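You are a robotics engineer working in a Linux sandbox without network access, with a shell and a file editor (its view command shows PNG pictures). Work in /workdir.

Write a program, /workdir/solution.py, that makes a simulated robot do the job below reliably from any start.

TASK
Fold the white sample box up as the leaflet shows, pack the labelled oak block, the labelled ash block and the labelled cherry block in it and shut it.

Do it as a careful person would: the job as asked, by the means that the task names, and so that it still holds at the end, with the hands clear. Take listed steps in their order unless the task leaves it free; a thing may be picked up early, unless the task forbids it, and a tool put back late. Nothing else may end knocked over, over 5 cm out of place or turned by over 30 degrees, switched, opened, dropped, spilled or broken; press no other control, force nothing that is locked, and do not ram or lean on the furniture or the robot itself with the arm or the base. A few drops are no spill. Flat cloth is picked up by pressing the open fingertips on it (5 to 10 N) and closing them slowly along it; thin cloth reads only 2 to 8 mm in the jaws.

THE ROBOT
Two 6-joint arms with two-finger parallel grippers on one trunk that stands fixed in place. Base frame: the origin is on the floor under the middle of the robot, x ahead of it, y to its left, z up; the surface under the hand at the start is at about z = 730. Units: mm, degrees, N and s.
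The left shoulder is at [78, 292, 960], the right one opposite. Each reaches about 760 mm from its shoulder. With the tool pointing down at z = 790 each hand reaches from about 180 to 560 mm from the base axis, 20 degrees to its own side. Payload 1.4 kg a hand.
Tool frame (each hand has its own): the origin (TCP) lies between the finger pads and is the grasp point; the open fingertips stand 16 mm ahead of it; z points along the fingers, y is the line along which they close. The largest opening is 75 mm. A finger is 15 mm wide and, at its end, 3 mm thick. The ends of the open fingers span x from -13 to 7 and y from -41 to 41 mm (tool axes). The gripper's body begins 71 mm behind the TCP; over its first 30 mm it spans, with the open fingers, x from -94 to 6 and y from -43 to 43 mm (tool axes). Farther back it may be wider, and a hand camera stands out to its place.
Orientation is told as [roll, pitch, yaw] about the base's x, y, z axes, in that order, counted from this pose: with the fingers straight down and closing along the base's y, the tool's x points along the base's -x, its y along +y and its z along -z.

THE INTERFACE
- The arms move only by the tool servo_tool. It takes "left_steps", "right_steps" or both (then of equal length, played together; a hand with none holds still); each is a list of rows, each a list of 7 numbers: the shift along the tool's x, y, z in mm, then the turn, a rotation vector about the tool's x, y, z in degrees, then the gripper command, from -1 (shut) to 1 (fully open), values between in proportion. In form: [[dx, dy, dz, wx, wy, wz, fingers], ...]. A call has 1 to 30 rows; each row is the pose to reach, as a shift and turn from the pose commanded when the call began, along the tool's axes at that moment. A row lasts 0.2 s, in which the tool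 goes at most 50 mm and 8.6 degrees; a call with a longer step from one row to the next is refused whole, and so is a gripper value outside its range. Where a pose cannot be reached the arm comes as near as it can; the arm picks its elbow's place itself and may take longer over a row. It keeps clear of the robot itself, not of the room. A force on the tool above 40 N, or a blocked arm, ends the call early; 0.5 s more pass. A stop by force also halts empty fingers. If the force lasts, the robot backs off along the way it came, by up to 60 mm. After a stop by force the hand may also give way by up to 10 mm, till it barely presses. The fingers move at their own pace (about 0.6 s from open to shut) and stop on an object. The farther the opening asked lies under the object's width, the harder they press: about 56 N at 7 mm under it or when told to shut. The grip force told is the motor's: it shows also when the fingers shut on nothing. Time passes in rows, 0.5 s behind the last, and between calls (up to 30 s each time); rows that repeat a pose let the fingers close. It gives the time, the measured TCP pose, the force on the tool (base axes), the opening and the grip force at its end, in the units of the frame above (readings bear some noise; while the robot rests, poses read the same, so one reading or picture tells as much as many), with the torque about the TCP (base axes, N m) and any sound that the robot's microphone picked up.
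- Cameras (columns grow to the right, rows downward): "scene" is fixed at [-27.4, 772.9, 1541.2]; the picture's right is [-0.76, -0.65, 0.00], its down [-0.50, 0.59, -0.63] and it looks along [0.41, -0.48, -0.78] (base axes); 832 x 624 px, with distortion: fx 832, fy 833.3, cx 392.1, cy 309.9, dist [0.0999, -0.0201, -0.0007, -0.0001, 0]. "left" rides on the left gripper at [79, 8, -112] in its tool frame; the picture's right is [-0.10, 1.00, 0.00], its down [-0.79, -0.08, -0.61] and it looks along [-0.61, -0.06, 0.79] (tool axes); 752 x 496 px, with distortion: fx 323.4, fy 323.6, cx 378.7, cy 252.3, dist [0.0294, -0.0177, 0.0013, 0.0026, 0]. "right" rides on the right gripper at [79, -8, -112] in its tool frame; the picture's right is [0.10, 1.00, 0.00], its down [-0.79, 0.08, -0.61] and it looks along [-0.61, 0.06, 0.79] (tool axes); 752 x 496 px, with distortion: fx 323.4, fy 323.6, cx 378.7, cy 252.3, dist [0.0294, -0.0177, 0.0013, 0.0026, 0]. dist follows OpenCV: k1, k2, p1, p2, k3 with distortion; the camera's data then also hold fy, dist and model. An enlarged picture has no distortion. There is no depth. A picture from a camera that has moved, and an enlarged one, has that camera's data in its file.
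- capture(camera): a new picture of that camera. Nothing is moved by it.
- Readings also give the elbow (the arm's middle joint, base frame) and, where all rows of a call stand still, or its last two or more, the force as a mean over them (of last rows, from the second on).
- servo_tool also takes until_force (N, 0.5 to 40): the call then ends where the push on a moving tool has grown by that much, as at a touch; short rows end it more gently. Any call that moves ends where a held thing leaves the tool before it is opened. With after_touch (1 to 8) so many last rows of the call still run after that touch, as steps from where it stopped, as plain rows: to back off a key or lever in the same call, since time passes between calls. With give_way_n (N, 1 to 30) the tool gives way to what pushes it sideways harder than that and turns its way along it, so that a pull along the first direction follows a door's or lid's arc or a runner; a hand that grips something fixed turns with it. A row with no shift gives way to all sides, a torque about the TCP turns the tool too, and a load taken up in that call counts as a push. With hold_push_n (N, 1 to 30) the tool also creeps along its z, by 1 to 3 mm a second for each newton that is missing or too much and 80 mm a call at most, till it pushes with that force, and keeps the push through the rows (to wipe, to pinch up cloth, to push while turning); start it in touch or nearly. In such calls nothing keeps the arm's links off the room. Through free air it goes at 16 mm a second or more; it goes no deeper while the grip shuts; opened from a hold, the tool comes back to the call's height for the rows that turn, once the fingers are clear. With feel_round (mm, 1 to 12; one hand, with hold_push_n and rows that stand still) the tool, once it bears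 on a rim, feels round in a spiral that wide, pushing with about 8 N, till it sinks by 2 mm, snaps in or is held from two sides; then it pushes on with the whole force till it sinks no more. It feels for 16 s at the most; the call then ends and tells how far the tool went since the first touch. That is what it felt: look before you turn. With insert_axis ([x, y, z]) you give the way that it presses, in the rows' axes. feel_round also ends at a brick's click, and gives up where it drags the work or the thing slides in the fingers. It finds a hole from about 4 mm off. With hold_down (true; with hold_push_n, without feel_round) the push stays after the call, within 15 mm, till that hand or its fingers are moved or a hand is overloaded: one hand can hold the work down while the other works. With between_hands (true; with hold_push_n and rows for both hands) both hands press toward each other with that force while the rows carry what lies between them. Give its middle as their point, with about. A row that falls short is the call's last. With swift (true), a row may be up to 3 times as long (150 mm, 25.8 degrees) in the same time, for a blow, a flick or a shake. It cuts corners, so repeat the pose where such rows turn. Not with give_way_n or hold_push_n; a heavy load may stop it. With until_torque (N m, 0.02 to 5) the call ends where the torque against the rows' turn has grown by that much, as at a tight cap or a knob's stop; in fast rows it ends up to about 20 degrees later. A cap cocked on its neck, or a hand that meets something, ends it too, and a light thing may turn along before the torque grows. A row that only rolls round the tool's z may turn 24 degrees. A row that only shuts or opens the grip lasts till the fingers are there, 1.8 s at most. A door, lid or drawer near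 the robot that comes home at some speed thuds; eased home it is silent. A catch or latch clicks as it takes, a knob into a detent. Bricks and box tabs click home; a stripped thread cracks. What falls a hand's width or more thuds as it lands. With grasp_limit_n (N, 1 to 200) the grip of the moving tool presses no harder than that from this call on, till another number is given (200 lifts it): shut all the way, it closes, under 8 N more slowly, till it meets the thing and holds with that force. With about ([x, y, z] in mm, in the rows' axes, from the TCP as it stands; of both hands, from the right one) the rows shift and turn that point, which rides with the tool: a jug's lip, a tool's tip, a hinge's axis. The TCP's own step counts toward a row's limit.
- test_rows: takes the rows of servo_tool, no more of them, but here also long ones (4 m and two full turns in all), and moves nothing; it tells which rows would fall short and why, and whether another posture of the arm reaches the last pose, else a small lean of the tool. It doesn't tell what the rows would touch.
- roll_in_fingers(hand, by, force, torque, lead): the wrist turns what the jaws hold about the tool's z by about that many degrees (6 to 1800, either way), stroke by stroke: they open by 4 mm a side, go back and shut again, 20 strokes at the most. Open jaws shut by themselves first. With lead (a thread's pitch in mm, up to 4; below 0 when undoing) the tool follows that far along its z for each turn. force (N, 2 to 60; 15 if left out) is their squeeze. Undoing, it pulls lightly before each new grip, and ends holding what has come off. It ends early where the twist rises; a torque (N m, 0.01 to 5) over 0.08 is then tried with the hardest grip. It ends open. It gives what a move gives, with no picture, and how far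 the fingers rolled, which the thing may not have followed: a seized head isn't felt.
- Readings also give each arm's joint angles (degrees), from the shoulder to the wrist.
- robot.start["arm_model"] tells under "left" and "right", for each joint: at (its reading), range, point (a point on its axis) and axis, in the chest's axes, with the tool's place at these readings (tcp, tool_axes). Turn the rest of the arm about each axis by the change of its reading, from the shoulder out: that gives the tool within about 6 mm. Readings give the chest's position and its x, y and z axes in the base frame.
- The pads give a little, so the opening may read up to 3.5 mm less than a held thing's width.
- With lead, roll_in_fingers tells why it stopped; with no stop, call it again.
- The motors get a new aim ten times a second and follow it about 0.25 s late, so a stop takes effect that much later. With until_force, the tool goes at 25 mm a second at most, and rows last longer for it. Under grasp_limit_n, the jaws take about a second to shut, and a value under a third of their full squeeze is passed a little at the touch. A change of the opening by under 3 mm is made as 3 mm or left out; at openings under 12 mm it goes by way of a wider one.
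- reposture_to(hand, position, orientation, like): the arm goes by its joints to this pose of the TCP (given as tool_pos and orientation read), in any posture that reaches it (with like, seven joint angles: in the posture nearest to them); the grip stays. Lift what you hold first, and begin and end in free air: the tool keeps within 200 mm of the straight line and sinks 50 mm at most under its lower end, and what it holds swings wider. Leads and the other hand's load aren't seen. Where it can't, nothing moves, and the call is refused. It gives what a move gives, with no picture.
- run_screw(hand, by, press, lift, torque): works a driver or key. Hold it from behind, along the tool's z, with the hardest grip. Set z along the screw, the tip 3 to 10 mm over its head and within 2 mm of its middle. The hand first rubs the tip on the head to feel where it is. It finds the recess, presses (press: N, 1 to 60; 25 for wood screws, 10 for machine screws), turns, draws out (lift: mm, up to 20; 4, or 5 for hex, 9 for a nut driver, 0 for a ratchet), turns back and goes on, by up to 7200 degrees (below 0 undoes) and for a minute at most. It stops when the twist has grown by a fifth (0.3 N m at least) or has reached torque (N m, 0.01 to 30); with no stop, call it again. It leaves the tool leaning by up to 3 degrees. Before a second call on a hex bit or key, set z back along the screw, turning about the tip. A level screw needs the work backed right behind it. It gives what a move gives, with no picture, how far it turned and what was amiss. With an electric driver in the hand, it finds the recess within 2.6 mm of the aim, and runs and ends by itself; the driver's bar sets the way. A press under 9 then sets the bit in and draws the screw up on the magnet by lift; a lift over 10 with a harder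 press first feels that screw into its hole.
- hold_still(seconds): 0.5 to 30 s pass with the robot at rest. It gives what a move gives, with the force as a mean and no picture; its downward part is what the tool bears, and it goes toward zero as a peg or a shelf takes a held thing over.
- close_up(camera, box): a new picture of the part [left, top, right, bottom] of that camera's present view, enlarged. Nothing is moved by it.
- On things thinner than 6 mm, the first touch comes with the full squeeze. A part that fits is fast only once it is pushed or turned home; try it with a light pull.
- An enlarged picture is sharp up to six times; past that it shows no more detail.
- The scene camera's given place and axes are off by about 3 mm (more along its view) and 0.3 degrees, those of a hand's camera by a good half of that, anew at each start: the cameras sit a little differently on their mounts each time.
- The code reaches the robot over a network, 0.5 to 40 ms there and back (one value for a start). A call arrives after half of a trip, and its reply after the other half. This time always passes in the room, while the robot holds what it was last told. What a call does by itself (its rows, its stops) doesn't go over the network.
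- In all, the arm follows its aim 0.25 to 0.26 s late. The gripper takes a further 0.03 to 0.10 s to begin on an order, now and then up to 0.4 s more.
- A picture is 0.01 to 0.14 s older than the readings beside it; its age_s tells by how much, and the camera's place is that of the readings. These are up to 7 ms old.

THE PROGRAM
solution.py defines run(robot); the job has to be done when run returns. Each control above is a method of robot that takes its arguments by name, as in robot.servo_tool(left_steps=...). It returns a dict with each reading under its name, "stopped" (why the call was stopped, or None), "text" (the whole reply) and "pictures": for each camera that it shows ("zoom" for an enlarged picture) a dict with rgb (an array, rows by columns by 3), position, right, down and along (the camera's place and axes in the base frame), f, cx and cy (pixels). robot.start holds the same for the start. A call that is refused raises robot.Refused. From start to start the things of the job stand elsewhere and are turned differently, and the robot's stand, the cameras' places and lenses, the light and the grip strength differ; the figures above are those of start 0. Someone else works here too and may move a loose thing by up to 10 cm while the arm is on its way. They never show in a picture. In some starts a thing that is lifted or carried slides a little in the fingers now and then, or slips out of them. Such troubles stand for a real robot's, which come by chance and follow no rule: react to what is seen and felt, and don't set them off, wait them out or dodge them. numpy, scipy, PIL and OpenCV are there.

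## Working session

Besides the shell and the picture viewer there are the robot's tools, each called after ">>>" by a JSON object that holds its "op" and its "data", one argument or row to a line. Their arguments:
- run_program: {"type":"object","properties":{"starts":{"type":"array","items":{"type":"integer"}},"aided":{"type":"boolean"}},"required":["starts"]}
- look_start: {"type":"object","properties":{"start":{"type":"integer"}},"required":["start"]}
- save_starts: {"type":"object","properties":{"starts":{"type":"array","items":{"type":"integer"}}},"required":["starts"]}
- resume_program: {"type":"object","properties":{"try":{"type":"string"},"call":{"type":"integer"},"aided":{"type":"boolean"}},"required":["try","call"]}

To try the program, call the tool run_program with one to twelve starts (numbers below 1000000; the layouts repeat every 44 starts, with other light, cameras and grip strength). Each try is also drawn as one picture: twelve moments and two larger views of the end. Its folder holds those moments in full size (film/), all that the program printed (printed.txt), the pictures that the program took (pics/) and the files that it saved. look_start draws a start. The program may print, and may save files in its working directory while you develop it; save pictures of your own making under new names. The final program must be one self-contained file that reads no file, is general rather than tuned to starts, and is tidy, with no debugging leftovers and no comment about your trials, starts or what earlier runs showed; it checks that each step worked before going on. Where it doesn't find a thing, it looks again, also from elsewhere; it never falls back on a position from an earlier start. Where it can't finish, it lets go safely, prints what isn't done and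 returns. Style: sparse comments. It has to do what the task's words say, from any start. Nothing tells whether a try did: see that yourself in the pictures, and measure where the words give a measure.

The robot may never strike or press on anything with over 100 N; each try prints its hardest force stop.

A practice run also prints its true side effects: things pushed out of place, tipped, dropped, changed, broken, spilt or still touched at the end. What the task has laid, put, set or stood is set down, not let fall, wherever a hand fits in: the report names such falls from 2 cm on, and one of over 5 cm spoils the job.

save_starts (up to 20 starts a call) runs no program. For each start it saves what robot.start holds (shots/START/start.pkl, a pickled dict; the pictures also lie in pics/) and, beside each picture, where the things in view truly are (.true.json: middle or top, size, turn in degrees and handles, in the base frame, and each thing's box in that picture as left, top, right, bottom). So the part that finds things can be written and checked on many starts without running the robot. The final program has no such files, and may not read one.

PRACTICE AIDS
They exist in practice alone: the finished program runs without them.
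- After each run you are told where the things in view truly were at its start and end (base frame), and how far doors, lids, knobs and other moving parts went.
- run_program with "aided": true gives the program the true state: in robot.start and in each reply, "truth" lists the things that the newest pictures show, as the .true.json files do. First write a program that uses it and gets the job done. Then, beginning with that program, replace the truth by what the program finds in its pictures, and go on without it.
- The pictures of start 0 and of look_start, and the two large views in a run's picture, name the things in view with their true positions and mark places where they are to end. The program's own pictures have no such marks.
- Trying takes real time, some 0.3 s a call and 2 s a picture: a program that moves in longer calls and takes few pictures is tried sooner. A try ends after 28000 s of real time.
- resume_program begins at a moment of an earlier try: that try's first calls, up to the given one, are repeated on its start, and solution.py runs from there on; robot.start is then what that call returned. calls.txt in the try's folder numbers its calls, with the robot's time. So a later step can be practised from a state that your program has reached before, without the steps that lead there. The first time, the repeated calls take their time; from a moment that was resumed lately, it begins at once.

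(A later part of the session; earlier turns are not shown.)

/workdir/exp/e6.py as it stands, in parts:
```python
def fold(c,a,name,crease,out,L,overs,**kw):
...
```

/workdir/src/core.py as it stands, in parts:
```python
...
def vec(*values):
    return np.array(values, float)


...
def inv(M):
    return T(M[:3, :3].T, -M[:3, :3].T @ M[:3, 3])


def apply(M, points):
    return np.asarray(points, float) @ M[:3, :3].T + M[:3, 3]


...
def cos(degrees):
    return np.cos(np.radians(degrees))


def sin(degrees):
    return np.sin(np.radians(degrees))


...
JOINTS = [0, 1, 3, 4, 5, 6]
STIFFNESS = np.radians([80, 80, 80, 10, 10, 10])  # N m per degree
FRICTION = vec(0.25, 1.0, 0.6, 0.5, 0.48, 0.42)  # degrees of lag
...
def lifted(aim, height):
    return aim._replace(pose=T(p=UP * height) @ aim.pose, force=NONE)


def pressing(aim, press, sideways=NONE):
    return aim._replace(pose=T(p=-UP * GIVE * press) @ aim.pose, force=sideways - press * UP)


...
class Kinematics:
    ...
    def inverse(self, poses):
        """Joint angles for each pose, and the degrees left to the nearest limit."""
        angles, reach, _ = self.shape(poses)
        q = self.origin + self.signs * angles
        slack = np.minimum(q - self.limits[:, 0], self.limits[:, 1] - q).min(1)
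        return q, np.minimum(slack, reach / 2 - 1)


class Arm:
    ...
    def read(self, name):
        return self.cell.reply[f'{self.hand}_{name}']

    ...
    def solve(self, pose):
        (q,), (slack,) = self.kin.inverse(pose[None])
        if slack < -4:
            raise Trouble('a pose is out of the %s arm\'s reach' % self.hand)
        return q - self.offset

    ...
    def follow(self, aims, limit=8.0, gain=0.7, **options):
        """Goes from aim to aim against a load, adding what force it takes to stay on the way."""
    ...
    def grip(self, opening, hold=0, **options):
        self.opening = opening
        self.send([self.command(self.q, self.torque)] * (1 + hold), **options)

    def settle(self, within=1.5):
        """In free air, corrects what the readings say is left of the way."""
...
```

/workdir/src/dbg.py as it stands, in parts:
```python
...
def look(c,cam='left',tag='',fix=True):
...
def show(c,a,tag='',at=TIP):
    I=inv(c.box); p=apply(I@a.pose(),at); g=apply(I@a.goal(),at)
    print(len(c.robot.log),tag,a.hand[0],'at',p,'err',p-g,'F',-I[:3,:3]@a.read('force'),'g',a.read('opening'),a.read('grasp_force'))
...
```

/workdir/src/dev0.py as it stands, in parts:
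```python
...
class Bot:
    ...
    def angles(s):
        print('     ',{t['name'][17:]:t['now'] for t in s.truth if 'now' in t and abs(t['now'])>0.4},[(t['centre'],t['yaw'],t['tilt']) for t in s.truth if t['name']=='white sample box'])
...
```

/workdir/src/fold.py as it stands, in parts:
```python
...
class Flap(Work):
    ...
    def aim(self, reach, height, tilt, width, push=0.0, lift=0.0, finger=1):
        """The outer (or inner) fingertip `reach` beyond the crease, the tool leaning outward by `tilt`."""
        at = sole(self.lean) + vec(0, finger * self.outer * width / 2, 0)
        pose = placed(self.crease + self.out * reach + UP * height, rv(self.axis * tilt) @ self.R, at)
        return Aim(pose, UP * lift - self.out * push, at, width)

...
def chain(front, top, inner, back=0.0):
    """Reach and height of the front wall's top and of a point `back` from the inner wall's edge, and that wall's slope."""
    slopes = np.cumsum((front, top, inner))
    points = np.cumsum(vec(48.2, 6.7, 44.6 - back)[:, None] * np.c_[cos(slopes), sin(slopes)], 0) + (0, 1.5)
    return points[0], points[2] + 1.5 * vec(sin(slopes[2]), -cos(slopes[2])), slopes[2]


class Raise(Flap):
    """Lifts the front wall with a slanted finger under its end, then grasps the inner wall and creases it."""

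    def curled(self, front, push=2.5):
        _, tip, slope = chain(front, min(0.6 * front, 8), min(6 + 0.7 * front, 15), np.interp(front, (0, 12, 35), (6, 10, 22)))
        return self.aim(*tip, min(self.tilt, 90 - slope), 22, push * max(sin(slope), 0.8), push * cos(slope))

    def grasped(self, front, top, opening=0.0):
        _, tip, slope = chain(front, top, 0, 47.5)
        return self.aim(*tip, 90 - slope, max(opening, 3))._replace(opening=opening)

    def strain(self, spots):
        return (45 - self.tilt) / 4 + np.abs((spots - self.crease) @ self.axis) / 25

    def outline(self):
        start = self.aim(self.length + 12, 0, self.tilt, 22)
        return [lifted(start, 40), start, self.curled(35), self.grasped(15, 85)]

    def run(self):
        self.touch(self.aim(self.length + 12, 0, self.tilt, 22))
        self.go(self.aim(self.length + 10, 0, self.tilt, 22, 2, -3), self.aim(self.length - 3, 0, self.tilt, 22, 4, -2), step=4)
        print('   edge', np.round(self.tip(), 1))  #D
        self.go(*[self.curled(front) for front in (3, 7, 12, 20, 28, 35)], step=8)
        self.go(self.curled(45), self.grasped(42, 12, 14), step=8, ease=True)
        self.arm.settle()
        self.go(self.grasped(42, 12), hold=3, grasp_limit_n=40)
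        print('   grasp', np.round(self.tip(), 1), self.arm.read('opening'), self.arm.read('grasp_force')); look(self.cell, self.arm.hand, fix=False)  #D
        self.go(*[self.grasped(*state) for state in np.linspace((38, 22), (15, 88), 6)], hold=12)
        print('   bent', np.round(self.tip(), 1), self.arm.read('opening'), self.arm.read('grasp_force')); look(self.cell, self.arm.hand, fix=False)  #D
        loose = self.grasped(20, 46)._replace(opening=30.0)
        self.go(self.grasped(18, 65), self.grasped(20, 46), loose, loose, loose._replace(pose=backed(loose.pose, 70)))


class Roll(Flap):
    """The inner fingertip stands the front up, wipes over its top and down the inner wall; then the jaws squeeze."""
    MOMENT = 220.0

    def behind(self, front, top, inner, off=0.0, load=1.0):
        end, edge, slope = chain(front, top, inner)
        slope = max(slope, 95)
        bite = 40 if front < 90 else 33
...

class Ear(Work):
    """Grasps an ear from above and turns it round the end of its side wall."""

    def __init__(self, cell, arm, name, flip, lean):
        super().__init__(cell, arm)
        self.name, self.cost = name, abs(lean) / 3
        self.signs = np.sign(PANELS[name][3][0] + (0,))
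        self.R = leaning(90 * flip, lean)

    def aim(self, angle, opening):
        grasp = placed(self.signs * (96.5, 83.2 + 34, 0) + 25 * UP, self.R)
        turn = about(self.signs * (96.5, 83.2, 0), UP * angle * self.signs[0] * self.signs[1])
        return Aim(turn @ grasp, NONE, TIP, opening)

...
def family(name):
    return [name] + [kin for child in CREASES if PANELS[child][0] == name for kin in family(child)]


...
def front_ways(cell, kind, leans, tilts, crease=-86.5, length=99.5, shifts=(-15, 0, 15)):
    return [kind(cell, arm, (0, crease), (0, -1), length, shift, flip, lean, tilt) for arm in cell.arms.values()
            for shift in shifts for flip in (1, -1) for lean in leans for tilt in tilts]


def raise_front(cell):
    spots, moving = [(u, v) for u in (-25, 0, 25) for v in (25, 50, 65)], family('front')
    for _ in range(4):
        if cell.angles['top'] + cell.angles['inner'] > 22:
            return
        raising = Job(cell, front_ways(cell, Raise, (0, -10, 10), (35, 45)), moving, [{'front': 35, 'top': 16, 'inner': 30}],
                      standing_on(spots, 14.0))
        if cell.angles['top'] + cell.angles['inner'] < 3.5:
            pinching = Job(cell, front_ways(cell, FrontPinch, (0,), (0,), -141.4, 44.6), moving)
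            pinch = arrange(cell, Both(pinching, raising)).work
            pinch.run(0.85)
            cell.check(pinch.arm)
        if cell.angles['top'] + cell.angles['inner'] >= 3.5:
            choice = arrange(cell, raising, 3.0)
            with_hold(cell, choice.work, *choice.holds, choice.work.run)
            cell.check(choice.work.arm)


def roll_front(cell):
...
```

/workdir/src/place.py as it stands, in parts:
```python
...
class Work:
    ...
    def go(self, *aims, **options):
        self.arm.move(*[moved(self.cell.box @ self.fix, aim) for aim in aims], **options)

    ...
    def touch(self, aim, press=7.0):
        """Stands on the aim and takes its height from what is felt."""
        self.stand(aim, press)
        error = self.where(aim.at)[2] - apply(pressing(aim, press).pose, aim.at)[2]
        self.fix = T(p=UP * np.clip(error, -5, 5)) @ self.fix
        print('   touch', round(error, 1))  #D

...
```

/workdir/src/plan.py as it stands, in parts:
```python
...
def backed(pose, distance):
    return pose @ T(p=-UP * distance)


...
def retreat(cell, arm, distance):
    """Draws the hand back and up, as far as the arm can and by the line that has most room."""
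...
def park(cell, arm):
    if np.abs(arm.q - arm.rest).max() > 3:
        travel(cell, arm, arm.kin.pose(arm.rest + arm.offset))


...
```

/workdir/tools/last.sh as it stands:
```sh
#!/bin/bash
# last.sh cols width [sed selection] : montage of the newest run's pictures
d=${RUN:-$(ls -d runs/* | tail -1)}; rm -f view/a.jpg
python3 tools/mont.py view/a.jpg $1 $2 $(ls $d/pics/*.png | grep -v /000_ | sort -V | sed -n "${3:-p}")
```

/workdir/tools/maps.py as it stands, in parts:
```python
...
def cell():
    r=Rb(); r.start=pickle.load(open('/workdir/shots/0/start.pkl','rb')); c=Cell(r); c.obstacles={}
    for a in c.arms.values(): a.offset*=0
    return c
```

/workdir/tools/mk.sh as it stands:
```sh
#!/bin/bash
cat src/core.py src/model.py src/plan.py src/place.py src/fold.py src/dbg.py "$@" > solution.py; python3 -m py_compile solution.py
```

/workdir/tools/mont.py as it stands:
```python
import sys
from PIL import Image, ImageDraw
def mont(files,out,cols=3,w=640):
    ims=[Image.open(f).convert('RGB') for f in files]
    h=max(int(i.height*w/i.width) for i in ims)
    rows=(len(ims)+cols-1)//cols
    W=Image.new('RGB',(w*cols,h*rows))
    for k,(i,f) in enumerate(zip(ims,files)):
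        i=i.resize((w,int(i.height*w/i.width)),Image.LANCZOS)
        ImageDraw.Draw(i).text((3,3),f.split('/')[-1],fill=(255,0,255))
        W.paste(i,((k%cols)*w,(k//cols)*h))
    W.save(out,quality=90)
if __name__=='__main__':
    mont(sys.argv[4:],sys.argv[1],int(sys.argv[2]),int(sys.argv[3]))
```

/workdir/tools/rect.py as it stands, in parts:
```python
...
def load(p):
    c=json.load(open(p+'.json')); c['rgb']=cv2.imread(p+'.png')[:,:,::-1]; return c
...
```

>>> {"op": "resume_program", "data": {
  "try": "042_start0",
  "call": 410,
  "aided": true
}}

```text
start 0: the program ran to its end; ended at 952 s after 44 calls; force stops 0; side effects: none; picture: runs/049_start0/film.png
truly, at the start (base frame, mm): white sample box middle [336.0, 246.0, 731.0], turned -7.0 degrees; labelled oak block middle [517.0, -143.0, 751.0], turned 71.0 degrees; white sample box inside top [336.0, 248.0, 733.0], turned -7.0 degrees; labelled ash block middle [441.0, -117.0, 751.0], turned 71.0 degrees; labelled cherry block middle [366.0, -90.0, 751.0], turned 71.0 degrees; order board middle [441.0, -117.0, 736.0], turned 71.0 degrees; white sample box inner wall middle [317.0, 82.0, 731.0], turned to 0.0 degrees (shut 90.0, open 0.0); white sample box front wall middle [324.0, 136.0, 731.0], turned to -0.0 degrees (shut 90.0, open 0.0); white sample box wall top middle [320.0, 109.0, 731.0], turned to -0.0 degrees (shut 90.0, open 0.0); white sample box left front ear middle [204.0, 148.0, 731.0], turned to -0.0 degrees (shut 90.0, open 0.0); white sample box left side middle [216.0, 260.0, 731.0], turned to 0.0 degrees (shut 90.0, open 0.0); white sample box right front ear middle [443.0, 121.0, 731.0], turned to -0.0 degrees (shut 90.0, open 0.0); white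 sample box right side middle [456.0, 232.0, 731.0], turned to 0.0 degrees (shut 90.0, open 0.0); white sample box back wall middle [349.0, 356.0, 731.0], turned to -0.0 degrees (shut 90.0, open 0.0); white sample box left back ear middle [229.0, 369.0, 731.0], turned to 0.0 degrees (shut 90.0, open 0.0); white sample box right back ear middle [469.0, 342.0, 731.0], turned to 0.0 degrees (shut 90.0, open 0.0)
truly, at the end (base frame, mm): white sample box middle [323.0, 227.0, 732.0], turned -9.0 degrees; labelled oak block middle [517.0, -143.0, 751.0], turned 71.0 degrees; white sample box inside top [323.0, 229.0, 733.0], turned -9.0 degrees; labelled ash block middle [441.0, -117.0, 751.0], turned 71.0 degrees; labelled cherry block middle [366.0, -90.0, 751.0], turned 71.0 degrees; white sample box left back ear middle [263.0, 325.0, 759.0], turned to 80.3 degrees (shut 90.0, open 0.0); white sample box right back ear middle [405.0, 300.0, 756.0], turned to 87.2 degrees (shut 90.0, open 0.0); white sample box back wall middle [340.0, 337.0, 732.0], turned to 0.0 degrees (shut 90.0, open 0.0); white sample box lid middle [356.0, 441.0, 732.0], turned to -0.0 degrees (shut 90.0, open 0.0); white sample box left lid wing middle [247.0, 461.0, 732.0], turned to 0.5 degrees (shut 90.0, open 0.0); white sample box left side middle [224.0, 242.0, 755.0], turned to 81.2 degrees (shut 90.0, open 0.0); white sample box right side middle [419.0, 212.0, 756.0], turned to 89.0 degrees (shut 90.0, open 0.0); white sample box right lid wing middle [466.0, 427.0, 732.0], turned to 0.1 degrees (shut 90.0, open 0.0); white sample box lid flap middle [372.0, 541.0, 732.0], turned to 0.1 degrees (shut 90.0, open 0.0); white sample box inner wall middle [306.0, 116.0, 798.0], turned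 to 43.4 degrees (shut 90.0, open 0.0); white sample box left front ear middle [239.0, 151.0, 760.0], turned to 80.6 degrees (shut 90.0, open 0.0)
truly, parts that move: white sample box inner wall turns from 90 (shut) to 0 (open) degrees: 0 at the start, 0 to 78.5 on the way, 43.4 at the end; white sample box front wall turns from 90 (shut) to 0 (open) degrees: -0 at the start, -0 to 91.3 on the way, 51.9 at the end; white sample box wall top turns from 90 (shut) to 0 (open) degrees: -0 at the start, -0 to 27.1 on the way, 12 at the end; white sample box left front ear turns from 90 (shut) to 0 (open) degrees: -0 at the start, -0 to 94 on the way, 80.6 at the end; white sample box left side turns from 90 (shut) to 0 (open) degrees: 0 at the start, 0 to 81.6 on the way, 81.2 at the end; white sample box right front ear turns from 90 (shut) to 0 (open) degrees: -0 at the start, -0 to 108.6 on the way, 86.5 at the end; white sample box right side turns from 90 (shut) to 0 (open) degrees: 0 at the start, 0 to 91.3 on the way, 89 at the end; white sample box back wall turns from 90 (shut) to 0 (open) degrees: -0 at the start, -0 to -0 on the way, 0 at the end
score 11 Roll right [ 15.  -86.5   0. ] 0 [1.  0.  0.2] -10 hold [ 0. 65.  3.] [ 0.  0. -1.] -18.0
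423 follow [-0.1 -0.3 -3.6] r at [  18.1 -120.1   50.5] err [3.1 4.1 2.2] F [ 1.7 10.4 -0.8] g 13.1 0.1
424  front=45 inner=49 -be=80 -fe=78 -side=81 +be=87 +fe=87 +side=90 wall top=13 (323, 227, 731, -9, 0)
427 follow [-1.2 -1.2 -3. ] r at [ 17.  -75.4  61.9] err [2.  9.3 1.5] F [ 1.5 15.3 -2.9] g 17.8 0.1
428  front=90 inner=38 -fe=91 -side=78 +fe=90 wall top=11 
428 up r at [ 17.  -75.4  61.9] err [2.  9.3 1.5] F [ 1.5 15.3 -2.9] g 17.8 0.1
429   
430 wipe r at [ 15.7 -68.9  57.4] err [ 0.7  5.1 -3.7] F [ 0.6 11.2 -9.4] g 32.4 0.0
431  inner=54 -fe=94 +fe=106 wall top=17 
432 wipe r at [ 15.7 -69.   55.2] err [ 0.7  2.5 -2.9] F [ 0.3 13.2 -9.4] g 34.9 0.0
433  inner=57 +fe=108 
434 wipe r at [ 15.8 -69.3  54.8] err [ 0.8  0.4 -0. ] F [  0.3  10.9 -10.7] g 37.4 0.0
435  wall top=20 
436 wipe r at [ 15.4 -69.6  52.9] err [ 0.4 -0.5  1.7] F [ -0.8   1.7 -14.4] g 37.7 0.0
437  inner=64 
438 wipe r at [ 14.6 -70.1  51.2] err [-0.4 -1.   3.7] F [  0.2  -0.2 -15.2] g 37.8 0.1
439  inner=69 +fe=106 
440 wipe r at [ 15.4 -72.2  49.9] err [ 0.4 -2.3  6. ] F [  0.2  -0.2 -15.5] g 37.9 0.0
441  inner=71 +fe=104 
442 down r at [ 17.6 -69.7  47. ] err [ 2.6 -9.2 34. ] F [  3.    3.3 -21.7] g 31.8 0.0
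443  inner=76 -side=81 wall top=27 
   hard [-9.6 51.9] 0.0 35.8
445  inner=64 +fe=98 wall top=24 
447  inner=78 wall top=26 
450  front=52 inner=43 -fe=81 +fe=86 wall top=12 (323, 227, 732, -9, 0)
  !! 454 None {'2.30 times; it has an f, cx and cy of its own': ''}
454
```

```bash
cd /workdir
python3 - <<'E'
p='src/fold.py'; s=open(p).read()
a=s.index('class Raise(Flap):'); b=s.index('class Ear(Work):')
s=s[:a]+'''class Raise(Flap):
    """Lifts the front wall with a slanted finger under its end, grasps it up to the wall top and creases that."""

    def curled(self, front):
        _, tip, slope = chain(front, min(0.6 * front, 8), min(6 + 0.7 * front, 15), np.interp(front, (0, 12, 35), (8, 12, 22)))
        push = np.interp(front, (7, 20), (5, 2.5))
        return self.aim(*tip, min(self.tilt, 90 - slope), 22, push * max(sin(slope), 0.8), 2.5 * cos(slope))

    def grasped(self, front, top, opening=0.0, depth=52.0):
        _, tip, slope = chain(front, top, 0, depth)
        return self.aim(*tip, 90 - slope, max(opening, 3))._replace(opening=opening)

    def strain(self, spots):
        return (45 - self.tilt) / 4 + np.abs((spots - self.crease) @ self.axis) / 25

    def outline(self):
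        start = self.aim(self.length + 12, 0, self.tilt, 22)
        return [lifted(start, 40), start, self.curled(35), self.grasped(15, 78)]

    def run(self):
        self.touch(self.aim(self.length + 12, 0, self.tilt, 22))
        self.go(self.aim(self.length + 10, 0, self.tilt, 22, 2, -3), self.aim(self.length - 6, 0, self.tilt, 22, 6, -2), step=4)
        print('   edge', np.round(self.tip(), 1))  #D
        self.go(*[self.curled(front) for front in (3, 7, 12, 20, 28, 35)], step=8)
        self.go(self.curled(45), self.grasped(42, 12, 14, 54), step=8, ease=True)
        self.arm.settle()
        self.go(self.grasped(42, 12, 0, 54), hold=3, grasp_limit_n=50)
        print('   grasp', np.round(self.tip(), 1), self.arm.read('opening'), self.arm.read('grasp_force')); look(self.cell, self.arm.hand, fix=False)  #D
        if self.arm.read('opening') > 1.2:
            self.go(*[self.grasped(*state) for state in np.linspace((38, 22), (15, 78), 6)], hold=8)
            print('   bent', np.round(self.tip(), 1), self.arm.read('opening'), self.arm.read('grasp_force')); look(self.cell, self.arm.hand, fix=False)  #D
            self.go(self.grasped(18, 58), self.grasped(20, 40))
        loose = self.grasped(20, 40)._replace(opening=30.0)
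        self.go(loose, loose, loose._replace(pose=backed(loose.pose, 70)))


class Roll(Flap):
    """The inner fingertip stands the front up and takes the inner wall over and down; then the jaws squeeze it home."""
    MOMENT = 220.0

    def behind(self, front, bend, off=0.0, load=1.0):
        top = min(0.7 * bend, 90)
        end, edge, slope = chain(front, top, bend - top)
        slope = max(slope, 95)
        bite = np.interp(slope, (100, 140, 180), (22, 14, 11))
        tip = edge - bite * vec(cos(slope), sin(slope)) + (2 * max(sin(slope), 0), 0) + off * vec(sin(slope), -cos(slope))
        if front < 90:
            push, lift = load * self.MOMENT * tip[::-1] / (tip @ tip)
        else:
            push, lift = np.linalg.solve(vec(tip, tip - end)[:, ::-1], self.MOMENT * vec(1.2, np.interp(bend, (55, 80), (0.6, 1))))
        width = max(14, end[0] - tip[0] + np.interp(slope, (110, 150), (0, 16)))
        return self.aim(*tip, np.interp(slope, (130, 200), (self.tilt, 0)), width, push, lift, finger=-1)

    def strain(self, spots):
        return np.abs((spots - self.crease) @ self.axis) / 12

    def rest(self):
        return self.cell.angles['front'], self.cell.angles['top'] + self.cell.angles['inner']

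    def squeeze(self, width, press=0.0):
        return pressing(self.aim(1.5, 12, 0, width), press)

    def outline(self):
        start = self.behind(*self.rest(), 14, 0)
        return [lifted(start, 50), start, self.behind(70, 60), self.behind(90, 100), self.squeeze(40, 6)]

    def run(self):
        front, bend = self.rest()
        self.go(self.behind(front, bend, 14, 0), step=15, ease=True)
        self.arm.settle()
        self.go(self.behind(front, bend, 0, 0), step=8)
        way = [*np.linspace((front + 8, bend + 14), (88, bend + 22), 6), *[(90, a) for a in range(66, 140, 12) if a > bend + 26]]
        self.follow(*[self.behind(*state) for state in way])
        show(self.cell, self.arm, 'rolled', self.behind(90, 138).at); look(self.cell, self.arm.hand, fix=False)  #D
        self.go(self.aim(-28, 20, 0, 34, 0, -8, finger=-1), self.squeeze(24, 8), self.squeeze(16, 8),
                self.squeeze(10, 6)._replace(opening=0.0), step=4, hold=8, grasp_limit_n=40)
        print('   hard', np.round(self.tip(-1), 1), self.arm.read('opening'), self.arm.read('grasp_force')); look(self.cell, self.arm.hand, fix=False)  #D
        self.go(self.squeeze(10)._replace(opening=self.arm.read('opening') + 22), hold=1)
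        look(self.cell, self.arm.hand, fix=False)  #D
        retreat(self.cell, self.arm, 80)


'''+s[b:]
open(p,'w').write(s)
E
cat > exp/e20.py <<'E'
RESUME=('042_start0',356)
def main(c):
    raise_front(c)
    roll_front(c)
    for a in c.arms.values(): park(c,a)
    look(c,((0,-30,20),170))
E
tools/mk.sh exp/e20.py; python3 tools/fake.py | cut -c1-150 | grep -v '^[0-9]* *$' | tail -12
```

```text
   edge [93.5  0. ]
   grasp [34.2 31.6] 0.0 0.0
   searched 18 21 (array([330., 200.]), -18)
   carry left 0.9999999999999981 0.1
score 21 Roll right [  0.  -86.5   0. ] 0 [-1.  0.  0.] 0 hold [ 0. 65.  3.] [ 0.5 -0.5 -0.7] -18.0
390 follow [ 0. -0. -0.] r at [  -0.  -111.8   67.7] err [0. 0. 0.] F [-0.1 -0.3 -0.8] g 13.999999999999998 0.0
394 follow [ 0. -0. -0.] r at [ -0.  -55.   67.6] err [0. 0. 0.] F [-0.1 -0.3 -0.8] g 49.212470877301605 0.0
398 follow [ 0. -0. -0.] r at [ -0.  -47.   46.3] err [0. 0. 0.] F [-0.1 -0.3 -0.8] g 55.52767526794673 0.0
402 follow [ 0. -0. -0.] r at [ -0.  -56.2  25.7] err [0. 0. 0.] F [-0.1 -0.3 -0.8] g 46.29750561187373 0.0
403 rolled r at [ -0.  -56.2  25.7] err [0. 0. 0.] F [-0.1 -0.3 -0.8] g 46.29750561187373 0.0
   hard [-3.5 11. ] 0.0 0.0
calls 46 time 96 cpu 3.4
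```

>>> {"op": "resume_program", "data": {
  "try": "042_start0",
  "call": 356,
  "aided": true
}}

```text
start 0: the program ran to its end; ended at 806 s after 11 calls; force stops 1, the hardest at 40 N; side effects: none; picture: runs/050_start0/film.png
truly, at the start (base frame, mm): white sample box middle [336.0, 246.0, 731.0], turned -7.0 degrees; labelled oak block middle [517.0, -143.0, 751.0], turned 71.0 degrees; white sample box inside top [336.0, 248.0, 733.0], turned -7.0 degrees; labelled ash block middle [441.0, -117.0, 751.0], turned 71.0 degrees; labelled cherry block middle [366.0, -90.0, 751.0], turned 71.0 degrees; order board middle [441.0, -117.0, 736.0], turned 71.0 degrees; white sample box inner wall middle [317.0, 82.0, 731.0], turned to 0.0 degrees (shut 90.0, open 0.0); white sample box front wall middle [324.0, 136.0, 731.0], turned to -0.0 degrees (shut 90.0, open 0.0); white sample box wall top middle [320.0, 109.0, 731.0], turned to -0.0 degrees (shut 90.0, open 0.0); white sample box left front ear middle [204.0, 148.0, 731.0], turned to -0.0 degrees (shut 90.0, open 0.0); white sample box left side middle [216.0, 260.0, 731.0], turned to 0.0 degrees (shut 90.0, open 0.0); white sample box right front ear middle [443.0, 121.0, 731.0], turned to -0.0 degrees (shut 90.0, open 0.0); white sample box right side middle [456.0, 232.0, 731.0], turned to 0.0 degrees (shut 90.0, open 0.0); white sample box back wall middle [349.0, 356.0, 731.0], turned to -0.0 degrees (shut 90.0, open 0.0); white sample box left back ear middle [229.0, 369.0, 731.0], turned to 0.0 degrees (shut 90.0, open 0.0); white sample box right back ear middle [469.0, 342.0, 731.0], turned to 0.0 degrees (shut 90.0, open 0.0)
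truly, at the end (base frame, mm): white sample box middle [353.0, 253.0, 732.0], turned -9.0 degrees; labelled oak block middle [517.0, -143.0, 751.0], turned 71.0 degrees; white sample box inside top [353.0, 254.0, 733.0], turned -9.0 degrees; labelled ash block middle [441.0, -117.0, 751.0], turned 71.0 degrees; labelled cherry block middle [366.0, -90.0, 751.0], turned 71.0 degrees; white sample box inner wall middle [327.0, 90.0, 733.0], turned to 5.1 degrees (shut 90.0, open 0.0); white sample box left back ear middle [294.0, 351.0, 759.0], turned to 80.3 degrees (shut 90.0, open 0.0); white sample box back wall middle [370.0, 362.0, 731.0], turned to 0.0 degrees (shut 90.0, open 0.0); white sample box wall top middle [331.0, 116.0, 732.0], turned to -0.4 degrees (shut 90.0, open 0.0); white sample box front wall middle [335.0, 143.0, 732.0], turned to 0.0 degrees (shut 90.0, open 0.0); white sample box right back ear middle [434.0, 325.0, 755.0], turned to 87.2 degrees (shut 90.0, open 0.0); white sample box left side middle [254.0, 268.0, 755.0], turned to 81.1 degrees (shut 90.0, open 0.0); white sample box left front ear middle [268.0, 176.0, 760.0], turned to 78.0 degrees (shut 90.0, open 0.0); white sample box right side middle [447.0, 238.0, 756.0], turned to 91.9 degrees (shut 90.0, open 0.0); white sample box right front ear middle [405.0, 158.0, 755.0], turned to 85.4 degrees (shut 90.0, open 0.0); white sample box lid middle [387.0, 466.0, 731.0], turned to -0.0 degrees (shut 90.0, open 0.0)
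truly, parts that move: white sample box inner wall turns from 90 (shut) to 0 (open) degrees: 0 at the start, 0 to 20.7 on the way, 5.1 at the end; white sample box front wall turns from 90 (shut) to 0 (open) degrees: -0 at the start, -2.8 to 0.3 on the way, 0 at the end; white sample box wall top turns from 90 (shut) to 0 (open) degrees: -0 at the start, -0.4 to 4.7 on the way, -0.4 at the end; white sample box left front ear turns from 90 (shut) to 0 (open) degrees: -0 at the start, -0.7 to 140 on the way, 78 at the end; white sample box left side turns from 90 (shut) to 0 (open) degrees: 0 at the start, 0 to 90.4 on the way, 81.1 at the end; white sample box right front ear turns from 90 (shut) to 0 (open) degrees: -0 at the start, -0 to 85.5 on the way, 85.4 at the end; white sample box right side turns from 90 (shut) to 0 (open) degrees: 0 at the start, 0 to 92 on the way, 91.9 at the end; white sample box back wall turns from 90 (shut) to 0 (open) degrees: -0 at the start, -0.5 to 0.3 on the way, 0 at the end
score 16 Raise right [-15.  -86.5   0. ] 45 [1. 0. 0.] 0 hold [-25.  65.   3.] [ 0.  0. -1.] -14.0
   touch -1.3
  !! 366 stopped in row 7 (right hand): the force on the tool passed its limit at 40 N (the readings are from after the stop); the commanded pose is now the measured one {}
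TROUBLE the right arm was stopped
367  inner=5 -be=80 -fe=78 -side=81 +fe=85 +side=92 (353, 253, 732, -9, 0)
```

```bash
cd /workdir && cat tools/jl.py | head -30; python3 - <<'E'
import pickle,numpy as np
np.set_printoptions(suppress=True,linewidth=170,precision=1)
L=pickle.load(open('runs/050_start0/log.pkl','rb'))
for i,d in enumerate(L[360:367],361):
    if 'left_force' in d: print(i,d['time'],d['right_force'],d['right_ft_torque'],d['right_tool_pos'],d['right_joint angles'],d['arms']['right']['sent'][:3,3].round(1),d['arms']['right']['force'],d['arms']['right']['q'])
E
tools/last.sh 2 600
```

```text
import sys,pickle
exec(open('src/core.py').read())
np.set_printoptions(suppress=True,linewidth=190,precision=2,formatter={'float':'{:5.2f}'.format})
st=pickle.load(open('shots/0/start.pkl','rb')); h=sys.argv[4] if len(sys.argv)>4 else 'left'; K=Kinematics(st['arm_model'][h],vec(0,0,960))
L=pickle.load(open(sys.argv[1]+'/log.pkl','rb'))
for i in range(int(sys.argv[2])-1,int(sys.argv[3])):
    d=L[i]
    if not d['kind'].startswith('servo'): continue
    a=d['arms'][h]; q=np.array(d[h+'_joint angles'])[JOINTS]; qc=K.solve(a['sent'],q)[0]
    print(i+1,'lead',qc-q,'err',q-a['q'],'side',a['side'].round().astype(int))
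361 796.5 [0.7, 0.4, 1.2] [-0.1, 0.02, -0.05] [303.6, 64.2, 799.3] [54.7, 28.5, 0.0, 139.0, -30.9, 72.3, -112.6] [300.3  62.4 795. ] [0. 0. 0.] [  54.6   28.2  139.1  -31.1   71.9 -112.9]
362 797.8 [0.5, -0.5, 3.1] [-0.08, 0.06, -0.07] [303.5, 64.1, 799.3] [54.7, 28.5, 0.0, 139.0, -30.9, 72.3, -112.6] [300.3  62.4 795. ] [0. 0. 0.] [  54.6   28.2  139.1  -31.1   71.9 -112.9]
363 800.3 [0.7, -0.1, 2.2] [-0.05, 0.07, -0.04] [303.1, 64.1, 799.2] [54.7, 28.5, 0.0, 139.1, -30.9, 72.3, -112.6] [300.3  62.4 795. ] [0. 0. 0.] [  54.6   28.2  139.1  -31.1   71.9 -112.9]
364 802.0 [-0.6, -0.9, 3.6] [-0.11, 0.05, -0.01] [304.3, 67.2, 770.1] [54.6, 36.2, 0.0, 138.3, -38.3, 71.8, -112.8] [305.2  69.3 768.8] [0. 0. 0.] [  54.6   36.1  138.6  -38.5   71.9 -112.9]
365 804.4 [-3.4, -3.8, 14.9] [-0.24, 0.14, -0.07] [301.5, 65.8, 760.2] [54.7, 38.3, 0.0, 138.4, -40.0, 71.5, -112.7] [282.1  34.3 717.1] [ 0.  0. -7.] [  54.6   38.4  138.3  -40.5   71.9 -112.9]
366 806.2 [-0.7, -1.5, -0.3] [-0.04, 0.02, -0.01] [303.3, 67.8, 762.8] [54.9, 38.1, 0.0, 138.1, -40.1, 72.1, -112.5] [307.2 106.6 776.1] [ 0.9  5.9 -2. ] [  56.1   39.7  134.4  -38.2   72.9 -111.8]
```

View /workdir/view/a.jpg

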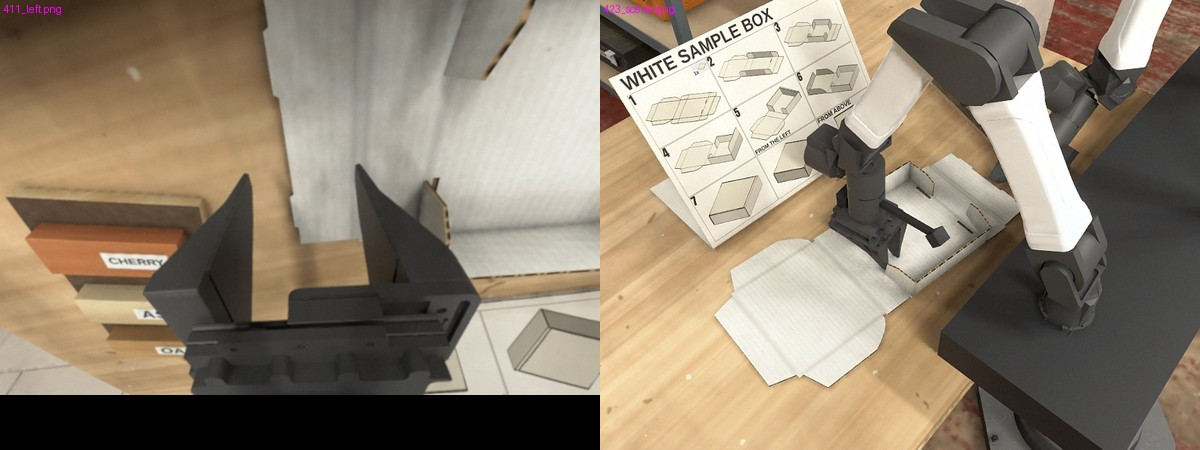

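```bash
cd /workdir && cat > tools/noise.py <<'E'
import sys,pickle,itertools
exec(open('src/core.py').read())
np.set_printoptions(suppress=True,linewidth=190,precision=1)
st=pickle.load(open('shots/0/start.pkl','rb'))
S=np.array(list(itertools.product((-1,1),repeat=6)))
L=pickle.load(open(sys.argv[1]+'/log.pkl','rb')); h=sys.argv[4]; K=Kinematics(st['arm_model'][h],vec(0,0,960))
for i in range(int(sys.argv[2])-1,int(sys.argv[3])):
    d=L[i]
    if not d['kind'].startswith('servo'): continue
    a=d['arms'][h]; q=np.array(d[h+'_joint angles'])[JOINTS]; qc=K.inverse(a['sent'][None])[0][0]
    M,ax,pt=K.chain(q); J=np.c_[np.cross(ax,M[:3,3]-pt)/1000,ax]; G=np.linalg.inv(J)
    print(i+1,'q',q,'lead',qc-q,'model',-(G@((qc-q)*STIFFNESS))[:3],'read',d[h+'_force'],'bound',np.linalg.norm((S*FRICTION*STIFFNESS)@G[:3].T,axis=1).max().round(1))
print(G[:3])
E
python3 tools/noise.py runs/050_start0 361 366 right; python3 tools/noise.py runs/042_start0 363 368 right | head -7
```

```text
361 q [  54.7   28.5  139.   -30.9   72.3 -112.6] lead [-0.1  0.6  0.5 -0.5 -0.8 -0.6] model [0.3 1.9 3.7] read [0.7, 0.4, 1.2] bound 8.9
362 q [  54.7   28.5  139.   -30.9   72.3 -112.6] lead [-0.1  0.6  0.5 -0.5 -0.8 -0.6] model [0.3 1.9 3.7] read [0.5, -0.5, 3.1] bound 8.9
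363 q [  54.7   28.5  139.1  -30.9   72.3 -112.6] lead [-0.1  0.6  0.4 -0.5 -0.8 -0.6] model [-0.1  1.5  3.7] read [0.7, -0.1, 2.2] bound 8.9
364 q [  54.6   36.2  138.3  -38.3   71.8 -112.8] lead [-0.   0.7 -0.5 -0.5 -0.3 -0.4] model [-2.6 -3.1  4.9] read [-0.6, -0.9, 3.6] bound 8.9
365 q [  54.7   38.3  138.4  -40.    71.5 -112.7] lead [-0.1  3.   0.4  6.7  0.4  0.9] model [-4.4 -5.  13.8] read [-3.4, -3.8, 14.9] bound 8.9
366 q [  54.9   38.1  138.1  -40.1   72.1 -112.5] lead [ 1.9  2.2 -5.8 -1.  -1.1  0.6] model [-15.9 -36.3  19. ] read [-0.7, -1.5, -0.3] bound 8.9
[[-2.6  0.7 -2.6  2.5 -1.8 -2. ]
 [ 1.9  1.2 -3.5  1.8  1.3  1.4]
 [-0.  -4.4  0.6  3.8 -0.   0. ]]
363 q [  58.9   28.9  131.3  -17.7   87.5 -111.3] lead [-0.2  0.3  0.6 -0.8 -0.6 -0.7] model [0.5 3.4 2.6] read [0.2, 0.7, 1.2] bound 8.6
364 q [  58.8   35.4  131.2  -24.5   87.3 -111.4] lead [-0.1  0.7 -0.4 -0.9 -0.4 -0.6] model [-2.7 -2.7  4.1] read [-2.0, -2.8, 2.1] bound 8.6
365 q [  59.    37.2  131.1  -25.8   87.  -111.4] lead [-0.3  3.   0.9  5.1 -1.2  0.4] model [-3.8 -3.2 12.8] read [-1.7, -3.6, 12.8] bound 8.6
366 q [  60.    38.1  127.6  -23.7   88.5 -110.6] lead [ 0.2  1.5 -1.3 -2.9 -2.4 -0.2] model [ -5.6 -10.   10. ] read [-2.8, -6.6, 4.7] bound 8.6
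367 q [  62.3   33.   113.9   -8.2   89.5 -109.7] lead [ 0.3  1.1 -0.8  1.1  0.6  0.3] model [ -3.8 -10.    2.5] read [-2.2, -5.0, 1.0] bound 8.8
368 q [  62.3   38.7  115.1  -12.5   89.7 -108.1] lead [-0.3  0.7  0.4 -0.8 -0.8  0.3] model [-0.6  1.2  3.4] read [-0.2, 0.3, 2.2] bound 8.8
[[-2.3  1.2 -2.3  1.2 -1.4 -1.8]
```

```bash
cd /workdir
python3 - <<'E'
p='src/fold.py'; s=open(p).read()
a=s.index('class Raise(Flap):'); b=s.index('class Roll(Flap):')
s=s[:a]+'''class Raise(Flap):
    """Hooks the front wall up by its far edge, grasps it as deep as the wall top and creases that."""

    def riding(self, front, top, inner, push=0.0, gap=0.0):
        _, edge, slope = chain(front, top, inner)
        tip = edge - np.interp(slope, (10, 70), (5, 9)) * vec(sin(self.tilt), cos(self.tilt))
        lift = np.clip(min(200, 12 * slope) - push * edge[1], 0, 200) / edge[0] * (push > 0)
        return self.aim(tip[0] + gap, max(tip[1], 0), self.tilt, 30, push, lift)

    def grasped(self, front, top, opening=0.0, depth=52.0):
        _, tip, slope = chain(front, top, 0, depth)
        return self.aim(*tip, 90 - slope, max(opening, 3))._replace(opening=opening)

    def strain(self, spots):
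        return np.abs((spots - self.crease) @ self.axis) / 25

    def outline(self):
        start = self.riding(0, 0, 0, gap=9)
        return [lifted(start, 40), start, self.riding(22, 14, 26, 4), self.grasped(44, 18, 14), self.grasped(15, 78)]

    def run(self):
        rest = vec(*(max(0, self.cell.angles[name]) for name in family('front')))
        start = self.riding(*rest, gap=9)
        press = 3.0 * (apply(start.pose, start.at)[2] < 2)
        (self.touch if press else self.stand)(start, 2 * press)
        self.go(pressing(self.riding(*rest), press, -2 * self.out), pressing(self.riding(*rest), press, -5.5 * self.out), step=4)
        print('   edge', np.round(self.tip(), 1))  #D
        way = (((0, 3, 8), 6), ((1, 6, 11), 6), ((5, 9, 16), 5.5), ((12, 12, 21), 4.5), ((22, 14, 25), 3.7), ((34, 14, 25), 3.2))
        self.go(*[self.riding(*np.maximum(rest, state), push) for state, push in way], step=8)
        print('   up', np.round(self.tip(), 1)); look(self.cell, self.arm.hand, fix=False)  #D
        self.go(self.grasped(42, 26, 16, 25)._replace(force=-3 * self.out), self.grasped(44, 18, 14, 54)._replace(force=-3 * self.out),
                step=8, ease=True)
        self.arm.grip(0.0, hold=3, grasp_limit_n=50)
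        print('   grasp', np.round(self.tip(), 1), self.arm.read('opening'), self.arm.read('grasp_force')); look(self.cell, self.arm.hand, fix=False)  #D
        if self.arm.read('opening') > 1.2:
            self.go(*[self.grasped(*state) for state in np.linspace((38, 26), (15, 78), 6)], hold=8)
            print('   bent', np.round(self.tip(), 1), self.arm.read('opening'), self.arm.read('grasp_force')); look(self.cell, self.arm.hand, fix=False)  #D
            self.go(self.grasped(18, 58), self.grasped(20, 42))
        loose = self.grasped(20, 42)._replace(opening=30.0)
        self.go(loose, loose, loose._replace(pose=backed(loose.pose, 70)))


'''+s[b:]
s=s.replace("front_ways(cell, Raise, (0, -10, 10), (35, 45))","front_ways(cell, Raise, (0, -10, 10), (14,))")
open(p,'w').write(s)
E
tools/mk.sh exp/e20.py; python3 tools/fake.py | cut -c1-150 | grep -v '^[0-9]* *$' | head -6
```

```text
score 16 Raise right [  0.  -86.5   0. ] 14 [1.  0.  0.2] -10 hold [ 0. 65.  3.] [ 0.  0. -1.] -14.0
   touch 0.0
   edge [98.2 -0.5]
   up [56.7 66.9]
   grasp [28.5 35.2] 0.0 0.0
   searched 18 21 (array([330., 200.]), -18)
```

>>> {"op": "resume_program", "data": {
  "try": "042_start0",
  "call": 356,
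  "aided": true
}}

```text
start 0: the program ran to its end; ended at 899 s after 68 calls; force stops 0; side effects: none; picture: runs/051_start0/film.png
truly, at the start (base frame, mm): white sample box middle [336.0, 246.0, 731.0], turned -7.0 degrees; labelled oak block middle [517.0, -143.0, 751.0], turned 71.0 degrees; white sample box inside top [336.0, 248.0, 733.0], turned -7.0 degrees; labelled ash block middle [441.0, -117.0, 751.0], turned 71.0 degrees; labelled cherry block middle [366.0, -90.0, 751.0], turned 71.0 degrees; order board middle [441.0, -117.0, 736.0], turned 71.0 degrees; white sample box inner wall middle [317.0, 82.0, 731.0], turned to 0.0 degrees (shut 90.0, open 0.0); white sample box front wall middle [324.0, 136.0, 731.0], turned to -0.0 degrees (shut 90.0, open 0.0); white sample box wall top middle [320.0, 109.0, 731.0], turned to -0.0 degrees (shut 90.0, open 0.0); white sample box left front ear middle [204.0, 148.0, 731.0], turned to -0.0 degrees (shut 90.0, open 0.0); white sample box left side middle [216.0, 260.0, 731.0], turned to 0.0 degrees (shut 90.0, open 0.0); white sample box right front ear middle [443.0, 121.0, 731.0], turned to -0.0 degrees (shut 90.0, open 0.0); white sample box right side middle [456.0, 232.0, 731.0], turned to 0.0 degrees (shut 90.0, open 0.0); white sample box back wall middle [349.0, 356.0, 731.0], turned to -0.0 degrees (shut 90.0, open 0.0); white sample box left back ear middle [229.0, 369.0, 731.0], turned to 0.0 degrees (shut 90.0, open 0.0); white sample box right back ear middle [469.0, 342.0, 731.0], turned to 0.0 degrees (shut 90.0, open 0.0)
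truly, at the end (base frame, mm): white sample box middle [325.0, 205.0, 732.0], turned -18.0 degrees; labelled oak block middle [517.0, -143.0, 751.0], turned 71.0 degrees; white sample box inside top [325.0, 207.0, 733.0], turned -18.0 degrees; labelled ash block middle [441.0, -117.0, 751.0], turned 71.0 degrees; labelled cherry block middle [366.0, -90.0, 751.0], turned 71.0 degrees; white sample box left back ear middle [282.0, 312.0, 759.0], turned to 80.3 degrees (shut 90.0, open 0.0); white sample box back wall middle [360.0, 310.0, 732.0], turned to 0.0 degrees (shut 90.0, open 0.0); white sample box right back ear middle [417.0, 264.0, 755.0], turned to 87.2 degrees (shut 90.0, open 0.0); white sample box lid middle [393.0, 410.0, 732.0], turned to -0.0 degrees (shut 90.0, open 0.0); white sample box left lid wing middle [289.0, 448.0, 732.0], turned to 0.5 degrees (shut 90.0, open 0.0); white sample box left side middle [230.0, 237.0, 755.0], turned to 81.2 degrees (shut 90.0, open 0.0); white sample box lid flap middle [425.0, 506.0, 732.0], turned to 0.1 degrees (shut 90.0, open 0.0); white sample box right lid wing middle [499.0, 379.0, 732.0], turned to 0.1 degrees (shut 90.0, open 0.0); white sample box right side middle [416.0, 175.0, 756.0], turned to 90.4 degrees (shut 90.0, open 0.0); white sample box inner wall middle [295.0, 115.0, 789.0], turned to 38.6 degrees (shut 90.0, open 0.0); white sample box left front ear middle [229.0, 144.0, 760.0], turned to 80.4 degrees (shut 90.0, open 0.0)
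truly, parts that move: white sample box inner wall turns from 90 (shut) to 0 (open) degrees: 0 at the start, 0 to 76.4 on the way, 38.6 at the end; white sample box front wall turns from 90 (shut) to 0 (open) degrees: -0 at the start, -0 to 90.7 on the way, 51.5 at the end; white sample box wall top turns from 90 (shut) to 0 (open) degrees: -0 at the start, -2.1 to 98.4 on the way, 54 at the end; white sample box left front ear turns from 90 (shut) to 0 (open) degrees: -0 at the start, -0 to 101.7 on the way, 80.4 at the end; white sample box left side turns from 90 (shut) to 0 (open) degrees: 0 at the start, 0 to 90.3 on the way, 81.2 at the end; white sample box right front ear turns from 90 (shut) to 0 (open) degrees: -0 at the start, -0 to 93.7 on the way, 87.6 at the end; white sample box right side turns from 90 (shut) to 0 (open) degrees: 0 at the start, 0 to 91.9 on the way, 90.4 at the end; white sample box back wall turns from 90 (shut) to 0 (open) degrees: -0 at the start, -0 to 0.5 on the way, 0 at the end
score 16 Raise right [  0.  -86.5   0. ] 14 [1.  0.  0.2] -10 hold [ 0. 65.  3.] [ 0.  0. -1.] -14.0
   touch -2.0
   edge [96.   0.5]
   up [65.9 67.3]
368  front=29 inner=18 -be=80 -fe=78 -side=81 +be=87 +fe=86 +side=90 wall top=12 (353, 253, 731, -9, 0)
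   grasp [30.  34.7] 2.5 55.5
371  front=46 inner=5 
   bent [30.6 35.6] 2.4 56.3
373  front=49 -side=79 wall top=36 
377  front=24 wall top=17 (353, 253, 732, -9, 0)
   searched 18 21 (array([330., 200.]), -18)
   carry left 2.4 23.5
386  front=20 (324, 205, 732, -18, 0)
score 18 Roll right [  0.  -86.5   0. ] 0 [-1.  0.  0.] 0 hold [ 0. 65.  3.] [ 0.3 -0.5 -0.8] -18.0
399 follow [-0.7 -0.4 -2.1] r at [   2.5 -117.1   70.1] err [2.5 4.6 1.4] F [0.9 7.  0.8] g 14.2 0.0
400  front=52 inner=14 wall top=30 (325, 205, 731, -18, 0)
403 follow [-1.2 -0.7 -0.4] r at [  1.3 -67.2  74.6] err [ 1.3  0.5 -3.3] F [ 2.3 16.1 -0.6] g 28.9 0.0
404  front=90 inner=12 -fe=94 -side=77 +fe=90 wall top=27 
407 follow [-1.3  0.3 -0.8] r at [ -0.6 -50.3  54.8] err [-0.6 -3.4  0.6] F [-0.7  4.2 -6.7] g 55.7 0.0
408  inner=20 -fe=102 -side=83 +fe=94 wall top=61 
411 follow [-1.1  0.1  1.4] r at [ -0.5 -51.2  29.7] err [-0.5  0.5 -1.7] F [-1.1  0.1 -7.2] g 50.8 0.1
412  inner=22 -fe=92 -side=90 +fe=92 wall top=98 
413 rolled r at [ -0.1 -51.9  24.5] err [-0.1  4.3 -1.2] F [-2.1 -8.4 -5.1] g 46.7 0.3
414  inner=30 
   hard [-19.   11.3] 19.8 28.9
416  inner=76 -fe=90 +fe=90 wall top=86 
418  front=87 inner=59 wall top=82 
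421  front=52 inner=39 -fe=80 -side=81 +fe=88 wall top=54 (325, 205, 732, -18, 0)
  !! 424 None {'2.32 times; it has an f, cx and cy of its own': ''}
424
```

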